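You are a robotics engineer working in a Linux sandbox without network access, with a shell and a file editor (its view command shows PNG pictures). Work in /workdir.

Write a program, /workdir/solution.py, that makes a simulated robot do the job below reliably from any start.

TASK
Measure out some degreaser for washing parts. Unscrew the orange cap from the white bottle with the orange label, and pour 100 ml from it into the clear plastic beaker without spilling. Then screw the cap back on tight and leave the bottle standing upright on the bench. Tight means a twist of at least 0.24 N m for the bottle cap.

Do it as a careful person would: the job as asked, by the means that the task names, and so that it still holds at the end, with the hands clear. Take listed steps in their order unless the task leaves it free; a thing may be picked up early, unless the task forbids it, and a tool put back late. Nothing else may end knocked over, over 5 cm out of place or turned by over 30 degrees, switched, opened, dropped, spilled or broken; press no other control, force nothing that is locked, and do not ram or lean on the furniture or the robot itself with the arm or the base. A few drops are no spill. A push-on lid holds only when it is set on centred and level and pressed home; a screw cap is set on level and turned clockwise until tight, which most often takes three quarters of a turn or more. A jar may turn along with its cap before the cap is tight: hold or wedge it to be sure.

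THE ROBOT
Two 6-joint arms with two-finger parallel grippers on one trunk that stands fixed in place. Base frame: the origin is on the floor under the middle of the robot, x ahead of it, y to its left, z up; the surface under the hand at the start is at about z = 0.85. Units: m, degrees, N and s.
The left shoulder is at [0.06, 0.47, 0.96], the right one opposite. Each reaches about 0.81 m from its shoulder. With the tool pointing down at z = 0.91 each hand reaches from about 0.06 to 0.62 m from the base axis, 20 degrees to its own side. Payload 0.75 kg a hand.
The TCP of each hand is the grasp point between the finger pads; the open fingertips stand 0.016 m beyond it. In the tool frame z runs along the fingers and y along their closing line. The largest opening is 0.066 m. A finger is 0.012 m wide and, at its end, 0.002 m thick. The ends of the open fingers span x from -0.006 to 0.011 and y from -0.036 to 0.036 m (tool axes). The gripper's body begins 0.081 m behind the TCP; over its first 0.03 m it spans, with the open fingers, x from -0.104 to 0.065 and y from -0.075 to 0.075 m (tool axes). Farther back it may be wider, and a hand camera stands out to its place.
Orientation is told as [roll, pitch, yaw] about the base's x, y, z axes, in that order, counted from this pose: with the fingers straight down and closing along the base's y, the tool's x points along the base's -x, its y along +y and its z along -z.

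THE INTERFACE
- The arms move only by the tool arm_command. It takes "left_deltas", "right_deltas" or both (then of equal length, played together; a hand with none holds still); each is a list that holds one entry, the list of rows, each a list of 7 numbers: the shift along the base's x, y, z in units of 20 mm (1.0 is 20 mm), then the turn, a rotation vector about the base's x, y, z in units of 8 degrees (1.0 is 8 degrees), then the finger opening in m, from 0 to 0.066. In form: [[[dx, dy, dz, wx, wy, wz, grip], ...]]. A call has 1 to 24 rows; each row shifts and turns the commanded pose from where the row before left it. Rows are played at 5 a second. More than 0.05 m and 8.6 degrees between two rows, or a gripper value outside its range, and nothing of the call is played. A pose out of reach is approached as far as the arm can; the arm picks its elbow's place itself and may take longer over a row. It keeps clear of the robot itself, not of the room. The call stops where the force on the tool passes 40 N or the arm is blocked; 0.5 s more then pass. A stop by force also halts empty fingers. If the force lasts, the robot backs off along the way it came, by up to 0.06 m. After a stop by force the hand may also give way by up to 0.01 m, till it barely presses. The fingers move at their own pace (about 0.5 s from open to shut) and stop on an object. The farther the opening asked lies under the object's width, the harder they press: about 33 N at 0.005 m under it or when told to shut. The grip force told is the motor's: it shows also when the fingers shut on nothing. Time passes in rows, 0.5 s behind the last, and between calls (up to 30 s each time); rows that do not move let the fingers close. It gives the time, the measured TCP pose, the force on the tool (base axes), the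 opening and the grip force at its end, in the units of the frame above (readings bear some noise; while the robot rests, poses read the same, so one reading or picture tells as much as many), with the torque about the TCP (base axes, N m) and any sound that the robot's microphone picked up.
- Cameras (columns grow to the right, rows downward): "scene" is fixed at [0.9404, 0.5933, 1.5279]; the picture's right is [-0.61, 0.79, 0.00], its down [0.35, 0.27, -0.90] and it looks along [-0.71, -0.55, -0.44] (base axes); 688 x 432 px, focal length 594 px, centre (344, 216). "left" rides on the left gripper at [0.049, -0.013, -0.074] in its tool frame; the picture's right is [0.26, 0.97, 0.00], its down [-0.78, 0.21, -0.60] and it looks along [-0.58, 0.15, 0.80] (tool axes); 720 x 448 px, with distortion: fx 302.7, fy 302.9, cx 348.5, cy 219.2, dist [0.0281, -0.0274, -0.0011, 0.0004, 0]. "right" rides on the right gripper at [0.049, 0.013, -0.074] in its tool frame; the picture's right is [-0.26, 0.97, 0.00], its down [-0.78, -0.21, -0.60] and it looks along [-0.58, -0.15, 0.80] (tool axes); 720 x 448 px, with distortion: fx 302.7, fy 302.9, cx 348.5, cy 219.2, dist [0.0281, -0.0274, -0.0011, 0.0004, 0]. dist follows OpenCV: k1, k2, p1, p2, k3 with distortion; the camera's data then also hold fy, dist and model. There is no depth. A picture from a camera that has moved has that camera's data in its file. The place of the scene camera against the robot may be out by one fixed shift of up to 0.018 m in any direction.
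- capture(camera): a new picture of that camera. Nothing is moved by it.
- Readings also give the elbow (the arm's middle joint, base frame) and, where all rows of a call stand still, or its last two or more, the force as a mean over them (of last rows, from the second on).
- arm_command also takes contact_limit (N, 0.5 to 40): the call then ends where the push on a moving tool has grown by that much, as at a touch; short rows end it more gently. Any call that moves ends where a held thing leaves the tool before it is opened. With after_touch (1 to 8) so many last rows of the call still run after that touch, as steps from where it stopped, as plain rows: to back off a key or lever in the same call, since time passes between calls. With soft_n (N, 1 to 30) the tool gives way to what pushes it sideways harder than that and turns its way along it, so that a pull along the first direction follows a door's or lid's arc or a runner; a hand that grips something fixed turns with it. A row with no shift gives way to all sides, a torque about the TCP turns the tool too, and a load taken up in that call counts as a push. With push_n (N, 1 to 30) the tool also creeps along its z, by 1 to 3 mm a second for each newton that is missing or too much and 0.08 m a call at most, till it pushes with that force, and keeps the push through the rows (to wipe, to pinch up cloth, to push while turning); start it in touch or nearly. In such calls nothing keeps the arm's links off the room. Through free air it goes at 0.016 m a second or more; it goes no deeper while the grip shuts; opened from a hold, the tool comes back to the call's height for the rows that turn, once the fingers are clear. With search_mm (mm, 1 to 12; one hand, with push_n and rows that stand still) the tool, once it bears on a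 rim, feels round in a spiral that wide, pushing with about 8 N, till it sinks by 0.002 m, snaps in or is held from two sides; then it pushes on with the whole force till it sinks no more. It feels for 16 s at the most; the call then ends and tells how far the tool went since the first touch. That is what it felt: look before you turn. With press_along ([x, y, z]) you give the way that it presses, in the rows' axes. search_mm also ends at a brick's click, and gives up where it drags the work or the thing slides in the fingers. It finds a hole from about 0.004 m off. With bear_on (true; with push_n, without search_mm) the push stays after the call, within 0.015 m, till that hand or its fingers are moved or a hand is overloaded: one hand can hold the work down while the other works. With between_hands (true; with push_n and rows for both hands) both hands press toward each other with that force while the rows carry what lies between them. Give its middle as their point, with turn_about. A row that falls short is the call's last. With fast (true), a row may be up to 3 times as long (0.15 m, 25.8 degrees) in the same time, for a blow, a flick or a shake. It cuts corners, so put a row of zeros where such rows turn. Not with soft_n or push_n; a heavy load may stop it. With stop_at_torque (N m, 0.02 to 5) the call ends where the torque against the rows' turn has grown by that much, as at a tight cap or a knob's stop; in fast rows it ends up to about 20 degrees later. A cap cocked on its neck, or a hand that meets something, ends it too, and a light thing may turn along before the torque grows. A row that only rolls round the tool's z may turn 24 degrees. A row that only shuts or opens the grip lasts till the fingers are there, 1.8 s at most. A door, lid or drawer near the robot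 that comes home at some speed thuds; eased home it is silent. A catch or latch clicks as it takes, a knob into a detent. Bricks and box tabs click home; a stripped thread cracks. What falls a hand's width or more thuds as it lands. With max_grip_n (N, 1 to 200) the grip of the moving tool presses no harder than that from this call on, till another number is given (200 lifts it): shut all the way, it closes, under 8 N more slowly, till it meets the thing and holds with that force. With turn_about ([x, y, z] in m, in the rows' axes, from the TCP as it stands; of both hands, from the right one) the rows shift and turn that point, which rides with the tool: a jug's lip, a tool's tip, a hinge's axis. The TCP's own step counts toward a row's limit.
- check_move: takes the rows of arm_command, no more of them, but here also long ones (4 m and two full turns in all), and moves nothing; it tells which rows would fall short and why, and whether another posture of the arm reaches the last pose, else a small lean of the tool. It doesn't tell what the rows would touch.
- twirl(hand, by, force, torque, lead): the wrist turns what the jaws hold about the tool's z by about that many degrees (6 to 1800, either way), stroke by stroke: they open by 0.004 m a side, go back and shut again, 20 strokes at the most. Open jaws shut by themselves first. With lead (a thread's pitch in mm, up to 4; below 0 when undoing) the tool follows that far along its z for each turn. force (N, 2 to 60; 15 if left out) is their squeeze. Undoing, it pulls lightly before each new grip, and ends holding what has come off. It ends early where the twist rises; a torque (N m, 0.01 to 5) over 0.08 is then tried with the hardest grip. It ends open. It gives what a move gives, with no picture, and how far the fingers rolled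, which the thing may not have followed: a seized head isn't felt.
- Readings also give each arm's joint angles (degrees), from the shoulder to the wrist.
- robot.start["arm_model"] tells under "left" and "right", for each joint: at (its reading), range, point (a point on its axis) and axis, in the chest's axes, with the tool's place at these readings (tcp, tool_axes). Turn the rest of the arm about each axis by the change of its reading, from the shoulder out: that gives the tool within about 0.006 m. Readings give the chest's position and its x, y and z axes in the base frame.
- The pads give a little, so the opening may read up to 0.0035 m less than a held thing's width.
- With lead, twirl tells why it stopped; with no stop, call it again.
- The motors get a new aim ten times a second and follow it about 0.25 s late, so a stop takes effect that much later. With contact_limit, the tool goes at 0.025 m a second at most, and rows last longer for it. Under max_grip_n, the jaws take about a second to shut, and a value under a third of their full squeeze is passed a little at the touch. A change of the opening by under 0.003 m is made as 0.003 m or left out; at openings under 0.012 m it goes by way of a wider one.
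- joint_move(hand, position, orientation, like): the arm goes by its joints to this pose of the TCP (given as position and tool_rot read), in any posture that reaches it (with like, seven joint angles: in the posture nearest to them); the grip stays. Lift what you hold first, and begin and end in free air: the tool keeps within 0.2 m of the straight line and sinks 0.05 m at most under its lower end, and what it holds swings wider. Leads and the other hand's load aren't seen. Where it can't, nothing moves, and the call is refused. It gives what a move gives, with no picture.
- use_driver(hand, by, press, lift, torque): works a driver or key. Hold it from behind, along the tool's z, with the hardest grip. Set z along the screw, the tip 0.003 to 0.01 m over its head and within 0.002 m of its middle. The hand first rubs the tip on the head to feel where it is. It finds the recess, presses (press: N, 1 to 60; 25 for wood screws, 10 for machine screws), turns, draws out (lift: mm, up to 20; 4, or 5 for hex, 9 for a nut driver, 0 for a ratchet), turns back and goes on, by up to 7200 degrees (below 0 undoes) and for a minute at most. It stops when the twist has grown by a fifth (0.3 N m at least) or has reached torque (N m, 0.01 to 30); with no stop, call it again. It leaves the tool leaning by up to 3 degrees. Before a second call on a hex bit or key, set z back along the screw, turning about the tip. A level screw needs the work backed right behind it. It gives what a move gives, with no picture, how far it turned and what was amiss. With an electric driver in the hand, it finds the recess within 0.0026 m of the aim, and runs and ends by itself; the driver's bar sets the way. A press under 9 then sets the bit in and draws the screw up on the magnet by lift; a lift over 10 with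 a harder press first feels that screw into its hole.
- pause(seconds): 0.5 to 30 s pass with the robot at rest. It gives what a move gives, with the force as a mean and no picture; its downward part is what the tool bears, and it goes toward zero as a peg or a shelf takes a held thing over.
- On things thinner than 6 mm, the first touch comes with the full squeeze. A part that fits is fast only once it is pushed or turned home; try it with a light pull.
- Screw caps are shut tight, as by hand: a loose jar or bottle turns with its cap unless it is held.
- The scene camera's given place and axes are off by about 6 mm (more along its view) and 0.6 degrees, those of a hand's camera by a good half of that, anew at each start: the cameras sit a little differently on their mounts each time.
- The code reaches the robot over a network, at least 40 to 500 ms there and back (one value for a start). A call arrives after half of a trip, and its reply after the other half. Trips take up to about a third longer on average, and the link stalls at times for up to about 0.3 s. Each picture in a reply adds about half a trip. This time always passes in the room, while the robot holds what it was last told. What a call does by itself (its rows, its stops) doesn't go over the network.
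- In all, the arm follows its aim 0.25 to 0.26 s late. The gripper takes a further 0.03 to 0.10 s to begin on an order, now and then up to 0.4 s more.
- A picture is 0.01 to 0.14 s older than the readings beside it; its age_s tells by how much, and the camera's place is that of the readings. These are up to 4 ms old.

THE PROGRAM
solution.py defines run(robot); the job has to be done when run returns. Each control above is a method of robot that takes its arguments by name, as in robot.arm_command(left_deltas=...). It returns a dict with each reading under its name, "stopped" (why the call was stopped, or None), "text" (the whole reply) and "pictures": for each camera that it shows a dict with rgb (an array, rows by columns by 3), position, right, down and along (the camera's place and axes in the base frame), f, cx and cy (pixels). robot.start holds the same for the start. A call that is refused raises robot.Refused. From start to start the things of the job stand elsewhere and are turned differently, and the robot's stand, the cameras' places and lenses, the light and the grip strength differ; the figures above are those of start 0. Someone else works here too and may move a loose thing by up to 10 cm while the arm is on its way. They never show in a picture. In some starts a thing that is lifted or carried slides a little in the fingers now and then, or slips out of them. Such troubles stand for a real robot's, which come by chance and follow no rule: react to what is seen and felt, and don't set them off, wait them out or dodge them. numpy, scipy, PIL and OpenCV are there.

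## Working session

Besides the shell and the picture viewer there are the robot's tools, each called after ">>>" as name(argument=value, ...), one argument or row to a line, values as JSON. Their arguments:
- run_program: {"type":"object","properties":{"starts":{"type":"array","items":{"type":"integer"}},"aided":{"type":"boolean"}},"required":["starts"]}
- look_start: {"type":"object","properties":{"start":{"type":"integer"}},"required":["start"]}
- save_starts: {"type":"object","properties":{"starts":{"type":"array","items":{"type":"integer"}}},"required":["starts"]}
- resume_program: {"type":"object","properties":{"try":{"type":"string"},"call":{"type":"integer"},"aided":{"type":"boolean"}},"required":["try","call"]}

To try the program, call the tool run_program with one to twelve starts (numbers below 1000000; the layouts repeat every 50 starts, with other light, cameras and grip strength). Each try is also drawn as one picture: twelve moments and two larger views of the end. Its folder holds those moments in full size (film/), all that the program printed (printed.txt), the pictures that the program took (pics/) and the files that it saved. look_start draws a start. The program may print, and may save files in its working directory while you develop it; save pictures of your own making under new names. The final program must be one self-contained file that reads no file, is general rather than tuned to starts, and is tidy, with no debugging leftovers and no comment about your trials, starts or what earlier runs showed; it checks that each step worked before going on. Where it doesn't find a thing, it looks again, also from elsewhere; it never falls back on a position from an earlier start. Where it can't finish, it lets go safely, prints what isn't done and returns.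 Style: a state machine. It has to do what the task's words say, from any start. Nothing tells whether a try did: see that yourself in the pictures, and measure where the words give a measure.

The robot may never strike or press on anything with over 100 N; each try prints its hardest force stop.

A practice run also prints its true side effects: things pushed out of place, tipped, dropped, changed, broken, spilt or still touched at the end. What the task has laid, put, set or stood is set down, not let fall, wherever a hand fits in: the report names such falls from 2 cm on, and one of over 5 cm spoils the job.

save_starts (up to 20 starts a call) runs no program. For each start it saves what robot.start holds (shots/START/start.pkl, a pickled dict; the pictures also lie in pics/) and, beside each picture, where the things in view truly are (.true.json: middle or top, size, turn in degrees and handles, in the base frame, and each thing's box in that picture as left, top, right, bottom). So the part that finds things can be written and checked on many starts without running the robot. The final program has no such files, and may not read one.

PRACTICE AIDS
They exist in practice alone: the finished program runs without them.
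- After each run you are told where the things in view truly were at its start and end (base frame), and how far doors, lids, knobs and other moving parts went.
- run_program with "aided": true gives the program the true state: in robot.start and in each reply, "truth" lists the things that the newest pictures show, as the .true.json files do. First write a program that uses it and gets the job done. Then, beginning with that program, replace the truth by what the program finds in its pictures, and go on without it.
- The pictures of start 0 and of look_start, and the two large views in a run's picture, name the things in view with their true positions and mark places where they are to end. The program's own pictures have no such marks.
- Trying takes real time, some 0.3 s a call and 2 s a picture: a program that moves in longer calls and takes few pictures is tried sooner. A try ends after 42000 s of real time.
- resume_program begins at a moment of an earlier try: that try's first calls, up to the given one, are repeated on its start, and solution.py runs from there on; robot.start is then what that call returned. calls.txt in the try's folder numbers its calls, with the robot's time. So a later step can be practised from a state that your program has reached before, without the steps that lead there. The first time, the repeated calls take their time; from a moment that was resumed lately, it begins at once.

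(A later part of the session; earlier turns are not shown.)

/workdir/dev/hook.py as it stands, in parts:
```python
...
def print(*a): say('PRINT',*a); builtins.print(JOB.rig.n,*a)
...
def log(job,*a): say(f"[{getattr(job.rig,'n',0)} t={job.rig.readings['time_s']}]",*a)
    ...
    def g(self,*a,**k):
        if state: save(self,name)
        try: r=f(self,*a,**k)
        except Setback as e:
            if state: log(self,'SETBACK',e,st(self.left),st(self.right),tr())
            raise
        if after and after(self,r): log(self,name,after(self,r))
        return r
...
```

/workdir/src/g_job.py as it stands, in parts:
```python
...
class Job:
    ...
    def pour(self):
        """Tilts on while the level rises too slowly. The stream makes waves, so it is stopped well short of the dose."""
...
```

View /workdir/runs/049_start2/film.png

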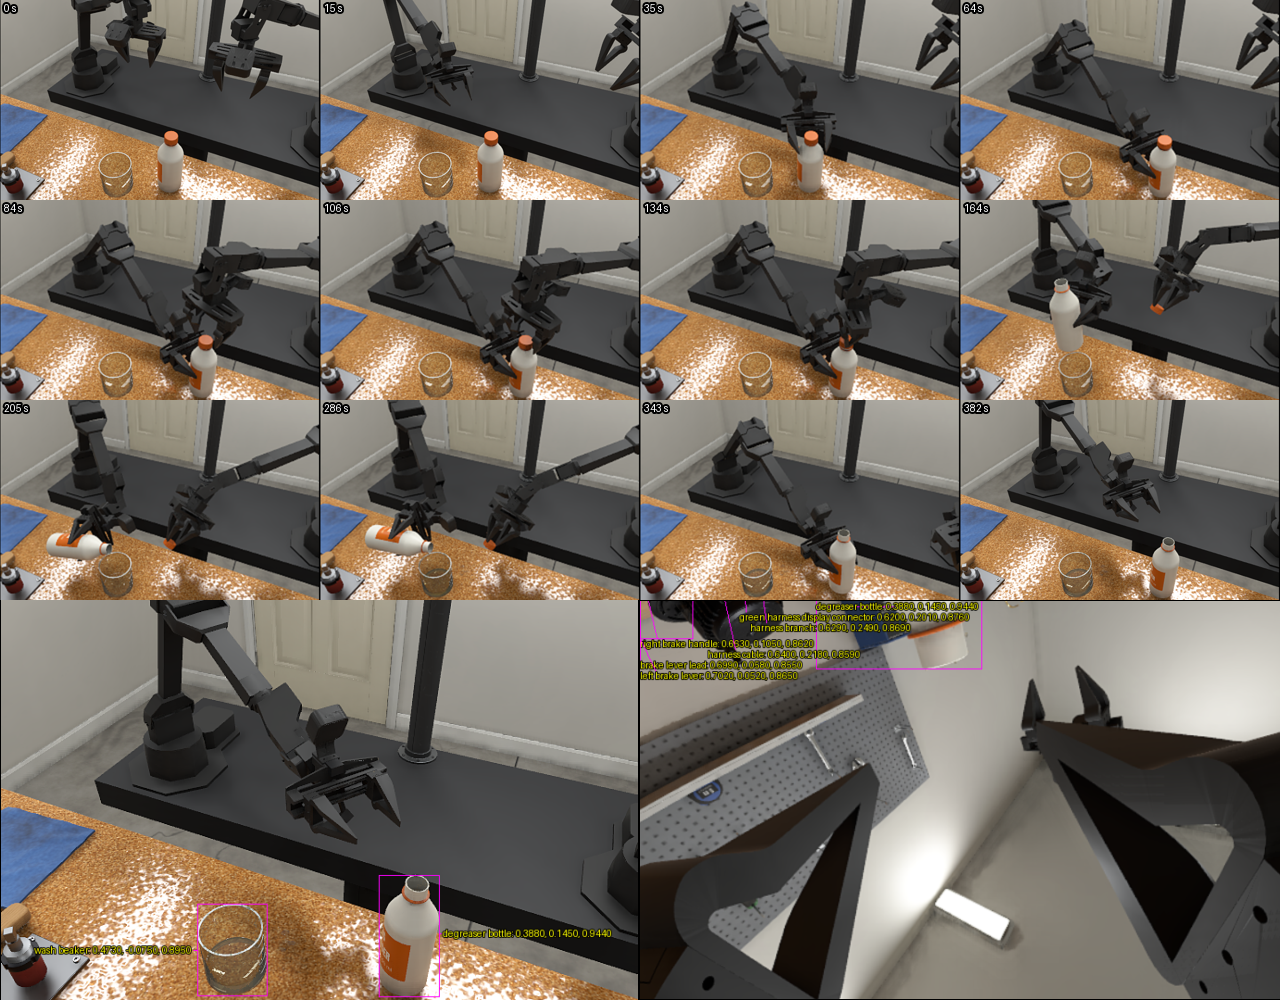

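```bash
cd /workdir && cat > dev/capz.py <<'E'
import re,glob,sys
for f in sorted(glob.glob(sys.argv[1] if len(sys.argv)>1 else 'runs/0[34]*/log.txt')):
    out=[];g=[]
    for l in open(f):
        if l.startswith('== ') and l.split()[-1] in('unscrew','offer','retake','seat','tighten','put_back'):
            if g: out.append(f'pour({g[0]}..{g[-1]})'); g=[]
            out.append(l.split()[-1][:3].upper())
        m=re.search(r'sight_cap in tool \[([^\]]+)\]',l)
        if m: out.append('%.0f'%float(m[1].split()[2]))
        m=re.search(r'sight_mouth cap \[([^\]]+)\]',l)
        if m: out.append('<%.1f>'%float(m[1].split()[2]))
        m=re.search(r'gauge .* cap=\[([^\]]+)\]',l)
        if m: g.append(float(m[1].split()[2]))
    if 'UNS' in out: print(f[5:-8],' '.join(out[out.index('UNS')+1:]))
E
python dev/capz.py | cut -c1-220
```

```text
038_start2 40 20 2 -0 0 3 <3.2> PUT OFF <3.7> <3.5> SEA <3.7> <3.5> <3.4> SEA <3.5> <3.4> <3.6> SEA <3.6> <3.5> <4.3> TIG 66
038_start3 40 20 5 1 <2.5>
038_start4 36 25 2 <3.4> PUT OFF <3.2> <2.9> SEA <2.7> <3.2> <3.2> TIG 68
039_start1 37 22 3 -0 2 <2.4> PUT OFF <2.6> <2.7> SEA <2.6> <3.0> <2.7> TIG 65
039_start2 34 23 1 2 2 <2.8>
039_start3 40 24 2 <3.0> PUT
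039_start6 41 19 4 3 3 4 <4.4> PUT OFF <4.7> <4.3> SEA <4.5> <4.5> <4.2> <4.8> <4.1> <4.2> <4.2>
039_start7 40 23 1 <2.0> PUT
039_start8 39 18 2 <3.0>
039_start9 43 22 4 5 1 <1.8> PUT
041_start10 41 21 7 2 <0.4> PUT OFF <3.5> <3.4> SEA <3.4> TIG RET 7 2 TIG 65
041_start11 43 25 4 2 <2.0> PUT OFF <1.6> <1.5> SEA <3.1> TIG 64
041_start12 45 20 3 <3.8> PUT OFF <12.1> <11.5> SEA <11.9> TIG 79
041_start13 43 21 2 <2.4> PUT
041_start16 39 19 7 -0 -1 -1 <-0.1> PUT OFF <3.4> <3.2> SEA <3.0> <3.3> <3.0> TIG 73
041_start17 37 19 5 -1 -0 5 <4.8> PUT OFF <4.8> <4.8> SEA <5.0> TIG RET PUT 71 RET 37 21 PUT 71 RET 36 22 PUT PUT PUT 70 RET 37 21 PUT 71 RET 36 21 PUT 70 RET 36 20 PUT 70 RET 37 22 PUT 71 RET 36 22 PUT
041_start19 43 17 2 <2.7> PUT OFF <2.9> <2.7> SEA <2.9> TIG 64
041_start2 39 20 4 -0 3 <3.9> PUT
041_start28 38 22 6 -1 2 <3.6> PUT OFF <3.5> <3.6> SEA <3.6> TIG RET 2 2 TIG 67
041_start3 39 21 4 4 2 <3.5> PUT PUT OFF <3.2> <3.0> SEA <3.3> RET PUT 69 RET 42 22 4 5 PUT 72 RET 40 22 PUT 72 RET 40 25 PUT 69 RET 42 22 5 PUT 69 RET 42 22 PUT 70 RET 40 21 PUT 70 RET 41 20 5 PUT 70 RET 41 21 PUT 70 RE
041_start5 37 22 0 2 <3.9> PUT PUT PUT PUT PUT OFF <4.2> <3.7> SEA <4.1> TIG 68
041_start8 38 24 2 <2.6> PUT OFF <3.5> <2.9> SEA <3.2> TIG 67
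042_start0 39 22 4 0 2 <3.0> pour(3.8..4.2) PUT OFF <3.5> <2.9> SEA <2.8> TIG 67
042_start1 40 22 3 <3.7> pour(4.2..4.1) PUT OFF <3.7> <3.5> SEA <3.5> TIG 66
042_start13 39 20 2 <2.7> pour(3.2..3.0) PUT OFF <3.3> <3.0> SEA <3.3> TIG 67
042_start14 36 24 4 1 <1.0> pour(1.8..1.8) PUT OFF <1.2> <1.4> SEA <0.8> TIG 67
042_start15 41 22 4 2 <2.7> pour(3.2..3.2) PUT OFF <2.8> <3.0> SEA <2.8> TIG 73
042_start2 39 19 7 1 <0.8> pour(4.8..4.6) PUT OFF <4.4> <3.8> SEA <3.8> RET 2 1 0 PUT PUT PUT PUT PUT PUT PUT PUT PUT PUT PUT
042_start22 41 22 2 0 -1 3 <4.1> pour(3.9..4.4) PUT OFF <4.2> <4.0> SEA <4.1> TIG 68
042_start4 37 24 2 2 <1.9> pour(1.7..1.4) PUT OFF <2.1> <1.7> SEA <1.4> TIG RET -5 3 TIG 69
042_start5 39 20 3 <4.5> pour(4.5..4.6) PUT OFF <4.7> <4.2> SEA <4.2> TIG 65
042_start6 39 24 5 1 <1.7> pour(2.2..2.0) PUT OFF <2.1> <1.8> SEA <1.6> TIG RET 3 3 -1 1 TIG 64
042_start7 41 22 6 2 <2.5> pour(3.3..3.1) PUT OFF <3.1> <2.9> SEA <2.7> RET 3 -1 3 TIG 66
042_start9 40 22 5 1 1 <2.4> PUT PUT PUT PUT PUT PUT PUT PUT PUT PUT PUT PUT PUT
043_start10 37 19 2 <3.2> pour(4.1..3.9) PUT OFF <3.2> <3.0> SEA <3.0> RET -0 1 2 2 TIG 67
043_start11 39 23 4 1 <1.3> pour(3.1..3.2) PUT OFF <3.0> <2.8> SEA <2.8> TIG 70
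043_start12 46 20 5 6 3 <3.0> pour(3.4..3.3) PUT OFF <3.1> <3.0> SEA <2.7> <3.0> TIG RET 5 4 1 TIG 64
043_start16 37 20 4 1 2 <3.5> pour(3.6..3.8) PUT OFF <3.9> <3.8> SEA <3.4> TIG 66
043_start17 37 24 3 <3.2> pour(5.5..5.1) PUT OFF <4.6> <4.5> SEA <5.0> TIG 67
043_start18 41 23 6 1 <0.8> pour(1.2..1.2) PUT OFF <1.1> <1.1> SEA <1.1> TIG 63
043_start19 38 22 6 1 <2.3> pour(2.7..2.6) PUT OFF <2.6> <2.4> SEA <2.3> RET 1 2 TIG 66
043_start2 37 22 4 2 <2.4> pour(4.6..4.2) PUT OFF <3.9> <3.9> SEA <4.2> TIG RET 4 -2 2 TIG
043_start20 38 25 5 2 <2.7> pour(3.0..3.0) PUT OFF <2.8> <2.6> SEA <2.6> TIG RET 5 1 0 4 3 TIG 66
043_start21 40 23 2 <2.9> pour(3.8..3.9) PUT OFF <3.7> <3.6> SEA <3.3> RET 0 1 5 -1 3 TIG 66
043_start3 39 22 3 <4.5> pour(4.9..4.7) PUT OFF <4.2> <4.1> SEA <4.2> TIG 66
043_start9 40 24 6 0 2 <3.0> pour(3.8..3.7) PUT OFF <3.2> <3.3> SEA <3.2> TIG 65
044_start0 38 21 5 2 <2.7> pour(3.8..3.8) PUT
044_start1 40 21 2 <2.9> pour(3.9..3.6) PUT OFF <3.2> <3.3> SEA <3.2> TIG 65
044_start14 38 21 5 1 <2.2> pour(2.7..2.8) PUT OFF <2.3> <2.2> SEA <2.2> <2.1> <2.4> RET -1 5 1 TIG 66
044_start23 40 23 4 2 <3.1> pour(4.2..3.6) PUT OFF <4.1> <3.9> SEA <3.4> TIG 69
044_start24 39 22 2 1 -3 2 <2.3> pour(3.2..2.9) PUT OFF <3.0> <2.5> SEA <3.3> TIG <2.5> OFF <2.9> <3.0> SEA <2.9> TIG 67
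044_start25 41 24 6 -1 2 <3.5> pour(3.5..3.9) PUT OFF <3.3> <3.3> SEA <3.1> TIG RET 0 1 TIG 65
044_start26 40 21 5 -3 2 <3.5> pour(5.6..5.1) PUT OFF <4.9> <4.9> SEA <4.9> RET 2 1 TIG 66
044_start27 40 22 7 1 <0.3> pour(3.1..3.1) PUT pour(3.3..3.1) PUT OFF <2.5> <2.7> SEA <3.1> TIG RET 7 -4 3 TIG 71
044_start28 38 23 2 <2.3> pour(3.6..3.3) PUT OFF PUT OFF PUT OFF PUT OFF PUT OFF PUT OFF PUT OFF PUT OFF PUT OFF PUT OFF PUT OFF PUT OFF
044_start29 39 23 0 2 <1.9> PUT
044_start6 44 23 4 1 <1.4> pour(1.8..1.9) PUT pour(2.2..2.0) PUT OFF <1.8> <1.7> SEA <1.4> TIG 64
044_start8 38 22 3 <3.6> PUT
049_start0 38 22 2 2 3 3 <2.8> pour(4.4..3.8) PUT
049_start2 38 24 6 -2 5 6 <7.1> pour(14.7..14.7) PUT OFF
049_start27 41 22 2 <3.0> pour(3.7..3.9) PUT OFF <3.9> <3.3> SEA <3.3> TIG RET 8 2 TIG 68
049_start28 39 23 5 1 <3.3> pour(3.1..3.3) PUT OFF <3.3> <3.3> SEA <3.1> <3.2> <3.2> TIG 67
049_start54 37 18 2 <3.7> pour(3.9..4.1) PUT OFF <5.1> <4.4> SEA <4.6> TIG <4.4> OFF <4.7> <4.7> SEA <4.3> <4.6> <4.6> TIG 67
049_start55 39 22 6 0 2 <1.9> pour(3.2..3.1) PUT OFF <2.8> <2.9> SEA <3.1> TIG <3.1> OFF <2.6> <3.0> SEA <2.7> TIG 68
049_start57 41 21 5 2 <2.2> pour(3.3..2.8) PUT OFF <2.2> <1.9> SEA <2.4> TIG 66
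049_start58 38 24 4 2 <2.5> pour(3.1..3.0) PUT OFF <2.7> <2.6> SEA <2.3> TIG 68
049_start6 39 23 7 -1 5 -0 <-0.0> pour(0.5..0.3) PUT OFF <0.3> <0.1> SEA <0.4> TIG 66
049_start63 41 22 2 <2.6> pour(3.1..2.6) PUT OFF <2.8> <2.8> SEA <2.7> TIG 67
049_start65 41 21 7 1 1 2 <2.5> pour(3.3..3.1) PUT OFF <2.7> <2.3> SEA <2.4> TIG RET 1 1 TIG 67
049_start72 41 23 0 1 <1.2> pour(3.8..3.7) PUT OFF <4.2> <4.3> SEA <4.0> TIG 67
```

```bash
cd /workdir && for r in 049_start54 049_start55 044_start24 049_start57; do echo "--- $r"; sed -n '/== .* offer/,$p' runs/$r/log.txt | sed -E 's/ker=.*//; s/q=\[[^]]*, ([-0-9.]+)\]/wr=\1/' | cut -c1-270 | head -34; done
```

```text
--- 049_start54
== 183 t=274.1 offer
[187 t=280.0] sight_mouth cap [-1.9971 -0.0281  5.0966] [ 0.0035 -0.0014] mouth in cap [  8.4171  -4.8484 119.9146] [ 0.1547 -0.061 ] tle=[0.342, 0.134, 0.944]/0/100 cap=[0.331, 0.149, 1.101]/2/66 
[190 t=283.8] sight_mouth cap [-1.6811 -0.2506  4.4256] [ 0.0035 -0.0014] mouth in cap [ -0.9357  -0.0098 145.4948] [-0.0139 -0.0033] tle=[0.342, 0.134, 0.944]/0/100 cap=[0.343, 0.133, 1.077]/9/66 
== 190 t=283.8 seat
[196 t=289.8] sight_mouth cap [-2.1803  0.1155  4.6498] [ 0.0035 -0.0014] mouth in cap [  1.6294   0.4926 156.3326] [0.02  0.008] tle=[0.342, 0.134, 0.944]/0/100 cap=[0.341, 0.134, 1.066]/8/66 
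[207 t=306.8] hook gap=3.1 left p=[0.3461 0.1376 1.0485] aim-p=[-5. -2.  0.] w=0.0324 wr=164.9
== 209 t=308.0 tighten
[231 t=340.3] sight_mouth cap [-0.9841 -0.697   4.3745] [ 0.0035 -0.0014] mouth in cap [  3.4993   3.4469 161.944 ] [-0.0037 -0.0134] tle=[0.342, 0.135, 0.944]/0/101 cap=[0.339, 0.131, 1.061]/1/90 
[232 t=342.1] pull_cap True left p=[0.3421 0.1355 1.1121] aim-p=[-1. -0.  6.] w=0.0324 wr=-171.1
PRINT the cap has not taken its thread
[232 t=342.1] tighten turned=336 idle=0.05 [0.08 0.07 0.08 0.02 0.08 0.06 0.05 0.03 0.05 0.05 0.03 0.06] w=0.0324 tle=[0.342, 0.135, 0.944]/0/101 cap=[0.339, 0.131, 1.101]/1/89 
== 232 t=342.1 offer
[236 t=349.2] sight_mouth cap [-1.3235 -0.1931  4.6969] [ 0.0035 -0.0014] mouth in cap [ 10.1718  18.2768 132.1245] [ 0.1337 -0.0376] tle=[0.342, 0.135, 0.944]/0/101 cap=[0.32, 0.13, 1.09]/5/63 
[240 t=353.6] sight_mouth cap [-1.2814 -0.2954  4.7243] [ 0.0035 -0.0014] mouth in cap [  1.3533  -1.5667 144.5026] [-0.0079 -0.0036] tle=[0.342, 0.135, 0.944]/0/101 cap=[0.343, 0.136, 1.079]/3/63 
== 240 t=353.6 seat
[246 t=359.3] sight_mouth cap [-1.2899 -0.4219  4.2741] [ 0.0035 -0.0014] mouth in cap [  0.7841   0.1189 160.5903] [0.0002 0.0019] tle=[0.342, 0.135, 0.944]/0/101 cap=[0.342, 0.134, 1.063]/3/63 
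[256 t=375.3] hook gap=10.4 left p=[0.3449 0.1376 1.0566] aim-p=[-9. -4. -3.] w=0.0324 wr=162.9
[264 t=382.9] sight_mouth cap [-2.0118 -0.1071  4.5967] [ 0.0035 -0.0014] mouth in cap [  0.1313  -0.1895 159.3302] [ 0.0019 -0.0011] tle=[0.342, 0.135, 0.944]/0/101 cap=[0.343, 0.134, 1.064]/9/63 
[270 t=395.7] hook gap=12.6 left p=[0.3444 0.1396 1.0592] aim-p=[1. 0. 2.] w=0.0324 wr=162.6
[277 t=401.8] sight_mouth cap [-2.1929 -0.377   4.5661] [ 0.0035 -0.0014] mouth in cap [  0.0196   0.0804 160.0084] [0.003  0.0017] tle=[0.342, 0.135, 0.944]/0/101 cap=[0.343, 0.134, 1.063]/9/63 
[287 t=417.8] hook gap=2.3 left p=[0.3456 0.1385 1.0488] aim-p=[2. 4. 1.] w=0.0324 wr=162.4
== 289 t=418.9 tighten
  [293] !! arm_command ['stopped in row 21 (left hand): the torque grew by the amount asked; the commanded pose is now the measured one']
[300 t=441.1] tighten turned=316 idle=0.07 [0.08 0.07 0.08 0.02 0.08 0.06 0.05 0.03 0.05 0.05 0.03 0.06 0.21 0.32 0.32 0.36 0.39 0.45 0.44] w=0.0324 tle=[0.342, 0.135, 0.944]/0/101 cap=[0.343, 0.135, 1.034]/0/107 
== 300 t=441.1 let_go
[312 t=457.6] sight_cap in tool [-1.5     0.208  67.2994] [0.0068 0.0034] cam=0.65 sup=[0.98 0.93] left p=[0.3458 0.1396 1.1092] aim-p=[-0.  0. -4.] w=0.066 wr=-155.2
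PRINT Done: about 100 ml poured, cap tight, bottle standing
--- 049_start55
== 280 t=380.8 offer
[284 t=386.9] sight_mouth cap [-0.8823 -0.9651  2.8229] [ 0.0012 -0.005 ] mouth in cap [  4.6292  -9.0761 120.1507] [ 0.1255 -0.0979] tle=[0.345, 0.134, 0.945]/2/15 cap=[0.338, 0.149, 1.101]/9/-11 
[287 t=391.2] sight_mouth cap [-1.0988 -1.3347  2.9023] [ 0.0012 -0.005 ] mouth in cap [  0.2399   0.686  146.093 ] [-0.0009 -0.0043] tle=[0.345, 0.134, 0.945]/2/15 cap=[0.341, 0.13, 1.077]/2/-11 
== 287 t=391.2 seat
[290 t=394.1] sight_mouth cap [-0.9698 -1.2383  3.1112] [ 0.0012 -0.005 ] mouth in cap [ -0.2602   1.4163 160.4612] [-0.0052 -0.002 ] tle=[0.345, 0.134, 0.945]/2/15 cap=[0.342, 0.129, 1.063]/2/-12 
[301 t=412.4] hook gap=5.2 left p=[0.3433 0.1336 1.0522] aim-p=[-6. -1. 10.] w=0.0319 wr=167.2
== 303 t=413.6 tighten
[324 t=445.4] sight_mouth cap [-0.9896 -1.2684  3.1399] [ 0.0012 -0.005 ] mouth in cap [  3.2438   3.0987 156.8634] [ 0.0113 -0.0301] tle=[0.344, 0.135, 0.945]/3/15 cap=[0.337, 0.129, 1.066]/3/11 
[325 t=447.4] pull_cap True left p=[0.3382 0.1316 1.1184] aim-p=[-1. -0.  5.] w=0.0319 wr=-170.6
PRINT the cap has not taken its thread
[325 t=447.4] tighten turned=337 idle=0.03 [-0.    0.05  0.01  0.03  0.02  0.03  0.05  0.02  0.01  0.04  0.03] w=0.0319 tle=[0.344, 0.135, 0.945]/3/15 cap=[0.337, 0.129, 1.107]/3/11 
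== 325 t=447.4 offer
[329 t=454.5] sight_mouth cap [-0.8011 -1.5706  2.6144] [ 0.0012 -0.005 ] mouth in cap [  8.3866  16.0741 129.6737] [ 0.1102 -0.0965] tle=[0.344, 0.135, 0.945]/3/15 cap=[0.322, 0.128, 1.094]/7/-15 
[333 t=458.9] sight_mouth cap [-1.0205 -1.0353  2.9654] [ 0.0012 -0.005 ] mouth in cap [ -0.1503  -0.9629 144.3453] [-0.     0.007] tle=[0.345, 0.135, 0.945]/3/15 cap=[0.341, 0.131, 1.079]/3/-15 
== 333 t=458.9 seat
[339 t=464.7] sight_mouth cap [-1.0136 -1.0438  2.7029] [ 0.0012 -0.005 ] mouth in cap [  0.3819  -1.1179 159.7398] [ 0.0039 -0.0011] tle=[0.345, 0.135, 0.945]/3/15 cap=[0.342, 0.132, 1.064]/3/-15 
[348 t=480.1] hook gap=2.8 left p=[0.3428 0.1342 1.0495] aim-p=[-5. -1.  9.] w=0.0319 wr=163.7
== 350 t=481.4 tighten
[359 t=502.3] tighten turned=324 idle=0.03 [-0.    0.05  0.01  0.03  0.02  0.03  0.05  0.02  0.01  0.04  0.03  0.33  0.33  0.35  0.39  0.44] w=0.0319 tle=[0.344, 0.135, 0.945]/3/15 cap=[0.34, 0.132, 1.035]/3/21 
== 359 t=502.3 let_go
[373 t=522.6] sight_cap in tool [ 1.5106 -7.9299 68.1861] [ 0.0338 -0.0347] cam=0.89 sup=[0.94 0.93] left p=[0.3386 0.1327 1.112 ] aim-p=[-1.  1.  4.] w=0.0659 wr=-161.6
PRINT Done: about 99 ml poured, cap tight, bottle standing
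--- 044_start24
== 220 t=246.2 offer
[224 t=251.9] sight_mouth cap [-2.813  -0.5489  3.0416] [0.0021 0.0028] mouth in cap [  6.0454  -4.9285 121.638 ] [ 0.1147 -0.0722] tle=[0.383, 0.144, 0.945]/2/-177 cap=[0.374, 0.154, 1.1]/7/144 
[227 t=255.3] sight_mouth cap [-2.6127 -0.7371  2.5378] [0.0021 0.0028] mouth in cap [ -0.0333  -0.3533 144.5664] [ 0.0023 -0.0042] tle=[0.383, 0.144, 0.945]/2/-177 cap=[0.382, 0.14, 1.079]/2/144 
== 227 t=255.3 seat
[233 t=260.1] sight_mouth cap [-2.9559 -0.3018  3.2533] [0.0021 0.0028] mouth in cap [  0.826    0.0753 159.3436] [-0.0016  0.0022] tle=[0.383, 0.144, 0.945]/2/-177 cap=[0.381, 0.141, 1.064]/2/144 
[238 t=270.7] hook gap=4.7 left p=[0.3805 0.14   1.0509] aim-p=[-3. -3. 10.] w=0.0318 wr=166.9
== 240 t=271.8 tighten
[262 t=300.9] sight_mouth cap [-2.6431 -0.7339  2.5468] [0.0021 0.0028] mouth in cap [  3.1664   1.5595 156.0539] [ 0.0033 -0.0087] tle=[0.382, 0.144, 0.945]/2/-178 cap=[0.376, 0.14, 1.067]/2/166 
[263 t=302.6] pull_cap True left p=[0.3771 0.1374 1.1168] aim-p=[-0. -1.  6.] w=0.0318 wr=-171.7
PRINT the cap has not taken its thread
[263 t=302.6] tighten turned=338 idle=0.03 [0.04 0.04 0.08 0.05 0.02 0.07 0.04 0.03 0.07 0.08 0.07 0.04] w=0.0318 tle=[0.382, 0.144, 0.945]/2/-178 cap=[0.376, 0.139, 1.106]/2/166 
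== 263 t=302.6 offer
[267 t=309.3] sight_mouth cap [-2.7604 -0.3944  2.9351] [0.0021 0.0028] mouth in cap [  4.1574  -4.2069 131.1941] [ 0.0895 -0.0638] tle=[0.382, 0.144, 0.945]/2/-178 cap=[0.376, 0.151, 1.091]/6/144 
[271 t=313.6] sight_mouth cap [-3.0609 -0.545   2.9913] [0.0021 0.0028] mouth in cap [  0.8355  -0.297  143.3998] [-0.008   0.0019] tle=[0.382, 0.144, 0.945]/2/-178 cap=[0.379, 0.141, 1.08]/2/144 
== 271 t=313.6 seat
[277 t=318.7] sight_mouth cap [-2.7579 -0.5113  2.9153] [0.0021 0.0028] mouth in cap [  0.7287   0.0562 157.6197] [-0.0022  0.0006] tle=[0.383, 0.144, 0.945]/2/-178 cap=[0.379, 0.141, 1.065]/2/144 
[283 t=330.1] hook gap=1.9 left p=[0.3798 0.1397 1.0475] aim-p=[-5. -3. 11.] w=0.0318 wr=166.4
== 285 t=331.2 tighten
  [289] !! arm_command ['stopped in row 6 (left hand): the torque grew by the amount asked; the commanded pose is now the measured one']
[294 t=347.2] tighten turned=276 idle=0.07 [0.04 0.04 0.08 0.05 0.02 0.07 0.04 0.03 0.07 0.08 0.07 0.04 0.26 0.37 0.39 0.42 0.45] w=0.0318 tle=[0.381, 0.144, 0.945]/3/-179 cap=[0.377, 0.141, 1.035]/3/-132 
== 294 t=347.2 let_go
[307 t=363.5] sight_cap in tool [ 6.0051 -0.1507 67.4548] [0.0361 0.0002] cam=0.66 sup=[0.45 0.96] left p=[0.3782 0.1423 1.1086] aim-p=[ 1. -1. -3.] w=0.0658 wr=-111.6
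PRINT Done: about 99 ml poured, cap tight, bottle standing
--- 049_start57
== 206 t=277.8 offer
[210 t=282.4] sight_mouth cap [ 0.1096 -0.0741  2.1947] [ 0.0008 -0.0001] mouth in cap [  2.9246   0.5776 119.5056] [ 0.1017 -0.0357] tle=[0.393, 0.155, 0.945]/1/97 cap=[0.385, 0.158, 1.104]/5/68 
[213 t=285.8] sight_mouth cap [-0.0786 -0.4132  1.8613] [ 0.0008 -0.0001] mouth in cap [ -0.7949  -0.0283 141.7348] [-0.0009 -0.0064] tle=[0.393, 0.155, 0.944]/1/97 cap=[0.394, 0.152, 1.082]/1/68 
== 213 t=285.8 seat
[218 t=290.3] sight_mouth cap [-0.014   0.0601  2.4173] [ 0.0008 -0.0001] mouth in cap [  0.003    1.1087 160.3149] [0.0014 0.0032] tle=[0.394, 0.155, 0.944]/1/97 cap=[0.393, 0.151, 1.063]/2/68 
[226 t=303.8] hook gap=1.8 left p=[0.3924 0.1491 1.0468] aim-p=[-6. -4.  7.] w=0.032 wr=166.0
== 228 t=304.9 tighten
  [231] !! arm_command ['stopped in row 23 (left hand): the torque grew by the amount asked; the commanded pose is now the measured one']
[237 t=319.9] tighten turned=260 idle=0.03 [0.22 0.29 0.36 0.34 0.41 0.41] w=0.032 tle=[0.394, 0.155, 0.945]/1/97 cap=[0.393, 0.153, 1.034]/1/169 
== 237 t=319.9 let_go
[250 t=336.7] sight_cap in tool [ 3.5433 -1.5378 65.6093] [0.0207 0.0082] cam=0.64 sup=[0.97 0.88] left p=[0.3899 0.1494 1.1086] aim-p=[ 1. -1. -5.] w=0.0659 wr=-96.0
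PRINT Done: about 104 ml poured, cap tight, bottle standing
```

```bash
cd /workdir && for r in runs/049_*; do echo "--- $r"; grep -E "find_hold|note_standing|PRINT|SETBACK|!!" $r/log.txt | grep -v "torque grew" | sed -E 's/b=.*(w=[0-9.]+).*(tle=[^ ]+ [^ ]+ [^ ]+).*/\1 \2/; s/was h=([0-9.]+).* w /was \1 w /' | cut -c1-170; echo "   spout misses: $(grep -c 'sight_spout False' $r/log.txt) of $(grep -c gauge $r/log.txt)"; done
```

```text
--- runs/049_start0
[32 t=50.9] note_standing held=92.4 w=0.0619 tle=[0.462, -0.045, 0.944]/0/11
[45 t=72.0] note_standing held=89.5 w=0.0619 tle=[0.386, 0.153, 0.945]/2/47
[114 t=176.5] find_hold ('h=88.1 at=[ 0.  -0.2  1.2] lean=1.2 side=-0.3', array([0.82, 0.54, 0.98])) was 89.5 w 0.0619 0.0619
[204 t=317.0] note_standing held=89.3 w=0.0617 tle=[0.386, 0.152, 0.944]/1/47
PRINT Not done: the cap is not screwed back on tight; the bottle was not seen standing free
   spout misses: 1 of 25
--- runs/049_start2
[28 t=46.0] note_standing held=88.9 w=0.0624 tle=[0.408, 0.055, 0.944]/0/-26
[41 t=66.2] note_standing held=87.5 w=0.0624 tle=[0.387, 0.14, 0.945]/2/0
[114 t=173.9] find_hold ('h=89.6 at=[ 0.4 -0.3 -6.3] lean=-3.9 side=-0.1', array([0.84, 0.74, 1.  ])) was 87.5 w 0.0611 0.0624
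  [210] !! joint_move ['stopped (left hand): the held thing left the tool; the commanded pose is now the measured one']
[223 t=348.2] note_standing held=92.3 w=0.0601 tle=[0.38, 0.135, 0.946]/6/3
PRINT the bottle has slid in the fingers
[225 t=352.3] note_standing held=92.5 w=0.0634 tle=[0.388, 0.144, 0.944]/0/6
[230 t=359.1] SETBACK the cap is not in the left hand left p=[0.3751 0.1567 1.1105] aim-p=[ 0. -2.  5.] w=0.0 q=[44.8, 13.7, 0.0, 62.5, 0.1, 96.8, 164.8] right p=[0.3738 
PRINT offer: the cap is not in the left hand
PRINT the cap has slipped from the left hand
PRINT Not done: the cap is not screwed back on tight; the bottle was not seen standing free
   spout misses: 2 of 32
--- runs/049_start27
[32 t=41.1] note_standing held=84.5 w=0.0621 tle=[0.443, 0.165, 0.944]/0/-84
[53 t=65.6] note_standing held=83.8 w=0.0621 tle=[0.375, 0.153, 0.944]/1/-76
[99 t=130.1] find_hold None was 83.8 w 0.0616 0.0621
[195 t=248.9] note_standing held=96.5 w=0.0603 tle=[0.371, 0.149, 0.946]/5/-76
PRINT Done: about 98 ml poured, cap tight, bottle standing
   spout misses: 1 of 29
--- runs/049_start28
[40 t=50.8] note_standing held=88.1 w=0.0623 tle=[0.496, 0.155, 0.944]/0/-81
[59 t=73.0] note_standing held=106.4 w=0.0627 tle=[0.4, 0.164, 0.945]/3/-72
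PRINT the bottle has slid in the fingers
[64 t=78.2] note_standing held=91.8 w=0.0634 tle=[0.401, 0.167, 0.944]/0/-78
[123 t=155.6] find_hold ('h=90.4 at=[0.  0.2 3.8] lean=0.7 side=-0.5', array([0.84, 0.91, 0.98])) was 91.8 w 0.0634 0.0634
[254 t=308.4] note_standing held=95.7 w=0.0633 tle=[0.4, 0.168, 0.945]/4/-80
PRINT Done: about 99 ml poured, cap tight, bottle standing
   spout misses: 1 of 45
--- runs/049_start54
[26 t=36.1] note_standing held=89.2 w=0.0633 tle=[0.351, 0.096, 0.944]/0/88
[39 t=54.6] note_standing held=108.6 w=0.0633 tle=[0.339, 0.135, 0.944]/0/100
PRINT the bottle has slid in the fingers
  [40] !! arm_command ["right hand out of reach, approached as far as the arm can: row 1 (row 1: the arm can't take that pose from this posture; short by 0.0 m and 4.0 de
[44 t=63.5] note_standing held=92.9 w=0.0633 tle=[0.34, 0.134, 0.944]/0/100
[98 t=146.6] find_hold ('h=92.0 at=[-0.   1.2 -0.1] lean=0.8 side=-0.1', array([0.89, 0.7 , 0.92])) was 92.9 w 0.0633 0.0633
[182 t=274.1] note_standing held=97.8 w=0.0633 tle=[0.341, 0.134, 0.944]/1/100
PRINT the cap has not taken its thread
PRINT Done: about 100 ml poured, cap tight, bottle standing
   spout misses: 2 of 22
--- runs/049_start55
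[39 t=49.4] note_standing held=89.9 w=0.0625 tle=[0.38, 0.17, 0.944]/0/26
[63 t=84.2] note_standing held=92.8 w=0.0616 tle=[0.343, 0.13, 0.946]/4/22
[82 t=111.6] note_standing held=108.2 w=0.0616 tle=[0.38, 0.152, 0.961]/5/25
PRINT the bottle has slid in the fingers
[87 t=118.8] note_standing held=108.6 w=0.0641 tle=[0.387, 0.157, 0.944]/1/24
[112 t=152.7] note_standing held=108.8 w=0.0641 tle=[0.347, 0.134, 0.945]/2/22
PRINT the bottle has slid in the fingers
[117 t=159.4] note_standing held=84.3 w=0.0641 tle=[0.349, 0.135, 0.944]/0/20
[187 t=252.7] find_hold ('h=81.5 at=[-0.1 -0.4  6.8] lean=-0.7 side=-0.2', array([0.88, 0.81, 1.  ])) was 84.3 w 0.0641 0.0641
[279 t=380.8] note_standing held=85.5 w=0.0634 tle=[0.345, 0.134, 0.945]/3/15
PRINT the cap has not taken its thread
PRINT Done: about 99 ml poured, cap tight, bottle standing
   spout misses: 2 of 27
--- runs/049_start57
[33 t=42.9] note_standing held=86.6 w=0.0636 tle=[0.476, 0.086, 0.944]/0/73
[51 t=63.7] note_standing held=84.9 w=0.0636 tle=[0.397, 0.152, 0.945]/3/96
[106 t=136.3] find_hold None was 84.9 w 0.0636 0.0636
[205 t=277.8] note_standing held=84.1 w=0.0636 tle=[0.393, 0.155, 0.945]/2/97
PRINT Done: about 104 ml poured, cap tight, bottle standing
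   spout misses: 1 of 26
--- runs/049_start58
[30 t=45.5] note_standing held=90.6 w=0.0622 tle=[0.487, -0.034, 0.944]/0/-136
[43 t=66.5] note_standing held=89.4 w=0.0622 tle=[0.372, 0.134, 0.945]/2/-107
[104 t=159.4] find_hold None was 89.4 w 0.0622 0.0622
[197 t=299.2] note_standing held=92.0 w=0.0611 tle=[0.37, 0.129, 0.944]/1/-104
PRINT Done: about 100 ml poured, cap tight, bottle standing
   spout misses: 1 of 26
--- runs/049_start6
[26 t=45.3] note_standing held=116.4 w=0.0627 tle=[0.463, 0.0, 0.944]/0/154
[39 t=69.7] note_standing held=116.2 w=0.0625 tle=[0.36, 0.145, 0.945]/2/-179
[115 t=203.1] find_hold ('h=115.0 at=[-0.   0.1  0.1] lean=-0.8 side=-0.1', array([0.7 , 0.66, 0.99])) was 86.2 w 0.0625 0.0627
[219 t=382.3] note_standing held=115.6 w=0.0624 tle=[0.359, 0.146, 0.945]/2/-179
PRINT the bottle has slid in the fingers
[224 t=390.9] note_standing held=80.1 w=0.0634 tle=[0.361, 0.147, 0.944]/0/-178
PRINT Done: about 99 ml poured, cap tight, bottle standing
   spout misses: 1 of 32
--- runs/049_start63
[40 t=61.2] note_standing held=88.9 w=0.0622 tle=[0.549, 0.07, 0.944]/0/-97
[59 t=86.9] note_standing held=87.7 w=0.0622 tle=[0.397, 0.157, 0.945]/3/-72
[104 t=157.6] find_hold ('h=86.3 at=[-0.  -0.2  1.2] lean=-0.5 side=-0.2', array([0.76, 0.9 , 0.98])) was 87.7 w 0.0622 0.0622
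[213 t=312.1] note_standing held=87.5 w=0.0619 tle=[0.395, 0.158, 0.945]/2/-71
PRINT Done: about 99 ml poured, cap tight, bottle standing
   spout misses: 1 of 33
--- runs/049_start65
[33 t=48.2] note_standing held=89.7 w=0.0636 tle=[0.458, 0.063, 0.944]/0/-151
[45 t=66.8] note_standing held=90.5 w=0.0636 tle=[0.381, 0.151, 0.945]/2/-142
[115 t=171.4] find_hold ('h=86.4 at=[0.  0.4 1.4] lean=0.6 side=-0.2', array([0.71, 0.58, 0.98])) was 90.5 w 0.0636 0.0636
[216 t=342.0] note_standing held=89.6 w=0.0636 tle=[0.383, 0.152, 0.944]/0/-141
PRINT Done: about 99 ml poured, cap tight, bottle standing
   spout misses: 1 of 28
--- runs/049_start72
[29 t=42.7] note_standing held=87.3 w=0.0632 tle=[0.525, 0.086, 0.944]/0/117
[43 t=62.1] note_standing held=89.0 w=0.0632 tle=[0.442, 0.171, 0.945]/2/127
[105 t=157.2] find_hold ('h=86.0 at=[-0.1 -0.2  2. ] lean=-1.6 side=0.2', array([0.81, 0.84, 0.97])) was 89.0 w 0.0632 0.0632
[218 t=326.3] note_standing held=96.9 w=0.0632 tle=[0.44, 0.174, 0.945]/4/127
PRINT Done: about 99 ml poured, cap tight, bottle standing
   spout misses: 1 of 36
```

```bash
cd /workdir; ls; wc src/*; cat dev/mk.sh; cat src/a_head.py
```

```text
dev
pics
runs
shots
solution.py
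src
start0
  114   451  3527 src/a_head.py
  261  1434 11607 src/b_view.py
  244  1577 12051 src/c_find.py
   29   169  1432 src/d_level.py
  217  1173  9782 src/e_arms.py
  140  1008  7278 src/f_plan.py
  766  4008 36544 src/g_job.py
 1771  9820 82221 total
#!/bin/bash
cat /workdir/src/*.py "$@" > /workdir/solution.py
"""Pour 100 ml of degreaser from the capped bottle into the beaker, then close the bottle.

The right hand holds and tips the bottle. The left hand works the cap, and its camera
watches the level. The arms' readings are some degrees off, so every fine move is made
from what the camera of a hand sees. Lengths are in m, angles in degrees, volumes in ml.
"""
import math
from collections import Counter
from contextlib import suppress
from functools import cache, cached_property, partial

import cv2
import numpy as np
from scipy.ndimage import gaussian_filter1d
from scipy.optimize import least_squares
from scipy.spatial.transform import Rotation

UP = np.array([0.0, 0.0, 1.0])
BENCH, BENCH_FACE = 0.85, 0.03
DOSE = 100.0

# The things are solids of revolution: (height over the foot, radius).
BODY = ((0.0, 0.0308), (0.004, 0.0338), (0.126, 0.0338), (0.132, 0.0328), (0.163, 0.0156))
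RING = ((0.1707, 0.0166), (0.1727, 0.0166))
NECK = ((0.1727, 0.014), (0.188, 0.014))
CAP = ((0.175, 0.017), (0.190, 0.017), (0.191, 0.016))
BODY_RADIUS, MOUTH, BORE, CAP_MIDDLE, CAP_TOP = 0.034, 0.188, 0.0128, 0.183, 0.191
BEAKER = ((0.004, 0.043), (0.090, 0.0435))
BEAKER_TOP = ((0.082, 0.046), (0.090, 0.046))
RIM, RIM_RADIUS = 0.089, 0.042


class Setback(Exception):
    """A step did not work."""


# ---------------------------------------------------------------- geometry

def norm(v):
    return float(np.linalg.norm(v))


def unit(v):
    return np.asarray(v, float) / norm(v)


def turn(vector):
    """Rotation matrix of a rotation vector."""
    return Rotation.from_rotvec(np.asarray(vector, float), degrees=True).as_matrix()


def turn_of(matrix):
    return Rotation.from_matrix(matrix).as_rotvec(degrees=True)


def swing(a, b):
    """The least rotation that takes direction a to direction b."""
    axis = np.cross(a, b)
    return turn(axis / max(norm(axis), 1e-9) * angle(a, b))


def angle(a, b):
    return math.degrees(math.atan2(norm(np.cross(a, b)), float(np.dot(a, b))))


def heading(degrees):
    return np.array([math.cos(math.radians(degrees)), math.sin(math.radians(degrees)), 0.0])


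def bearing(v):
    return math.degrees(math.atan2(v[1], v[0]))


def circle(height, radius, count=48):
    a = np.linspace(0, 2 * np.pi, count, endpoint=False)
    return np.c_[radius * np.cos(a), radius * np.sin(a), np.full(count, height)]


def finger(side, width):
    """The corners of a finger in the tool's frame."""
    sections = ((0.016, 0.006, 0.003), (-0.030, 0.016, 0.024), (-0.062, 0.024, 0.045))
    return np.array([(x, side * (width / 2 + y), z) for z, half, thick in sections for x in (-half, half) for y in (0, thick)])


class Pose:
    """A place p and axes R. For a thing, p is the middle of its foot and z its axis."""

    def __init__(self, p, R=None):
        self.p = np.array(p, float)
        self.R = np.eye(3) if R is None else np.array(R, float)

    def __matmul__(self, other):
        return Pose(self.place(other.p), self.R @ other.R)

    @property
    def axis(self):
        return self.R[:, 2]

    @property
    def inverse(self):
        return Pose(-self.R.T @ self.p, self.R.T)

    def place(self, local):
        return np.asarray(local, float) @ self.R.T + self.p

    def at(self, height):
        return self.p + height * self.axis

    def shifted(self, by):
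        return Pose(self.p + by, self.R)

    def turned(self, rotation, about=None):
        about = self.p if about is None else about
        return Pose(about + rotation @ (self.p - about), rotation @ self.R)
```

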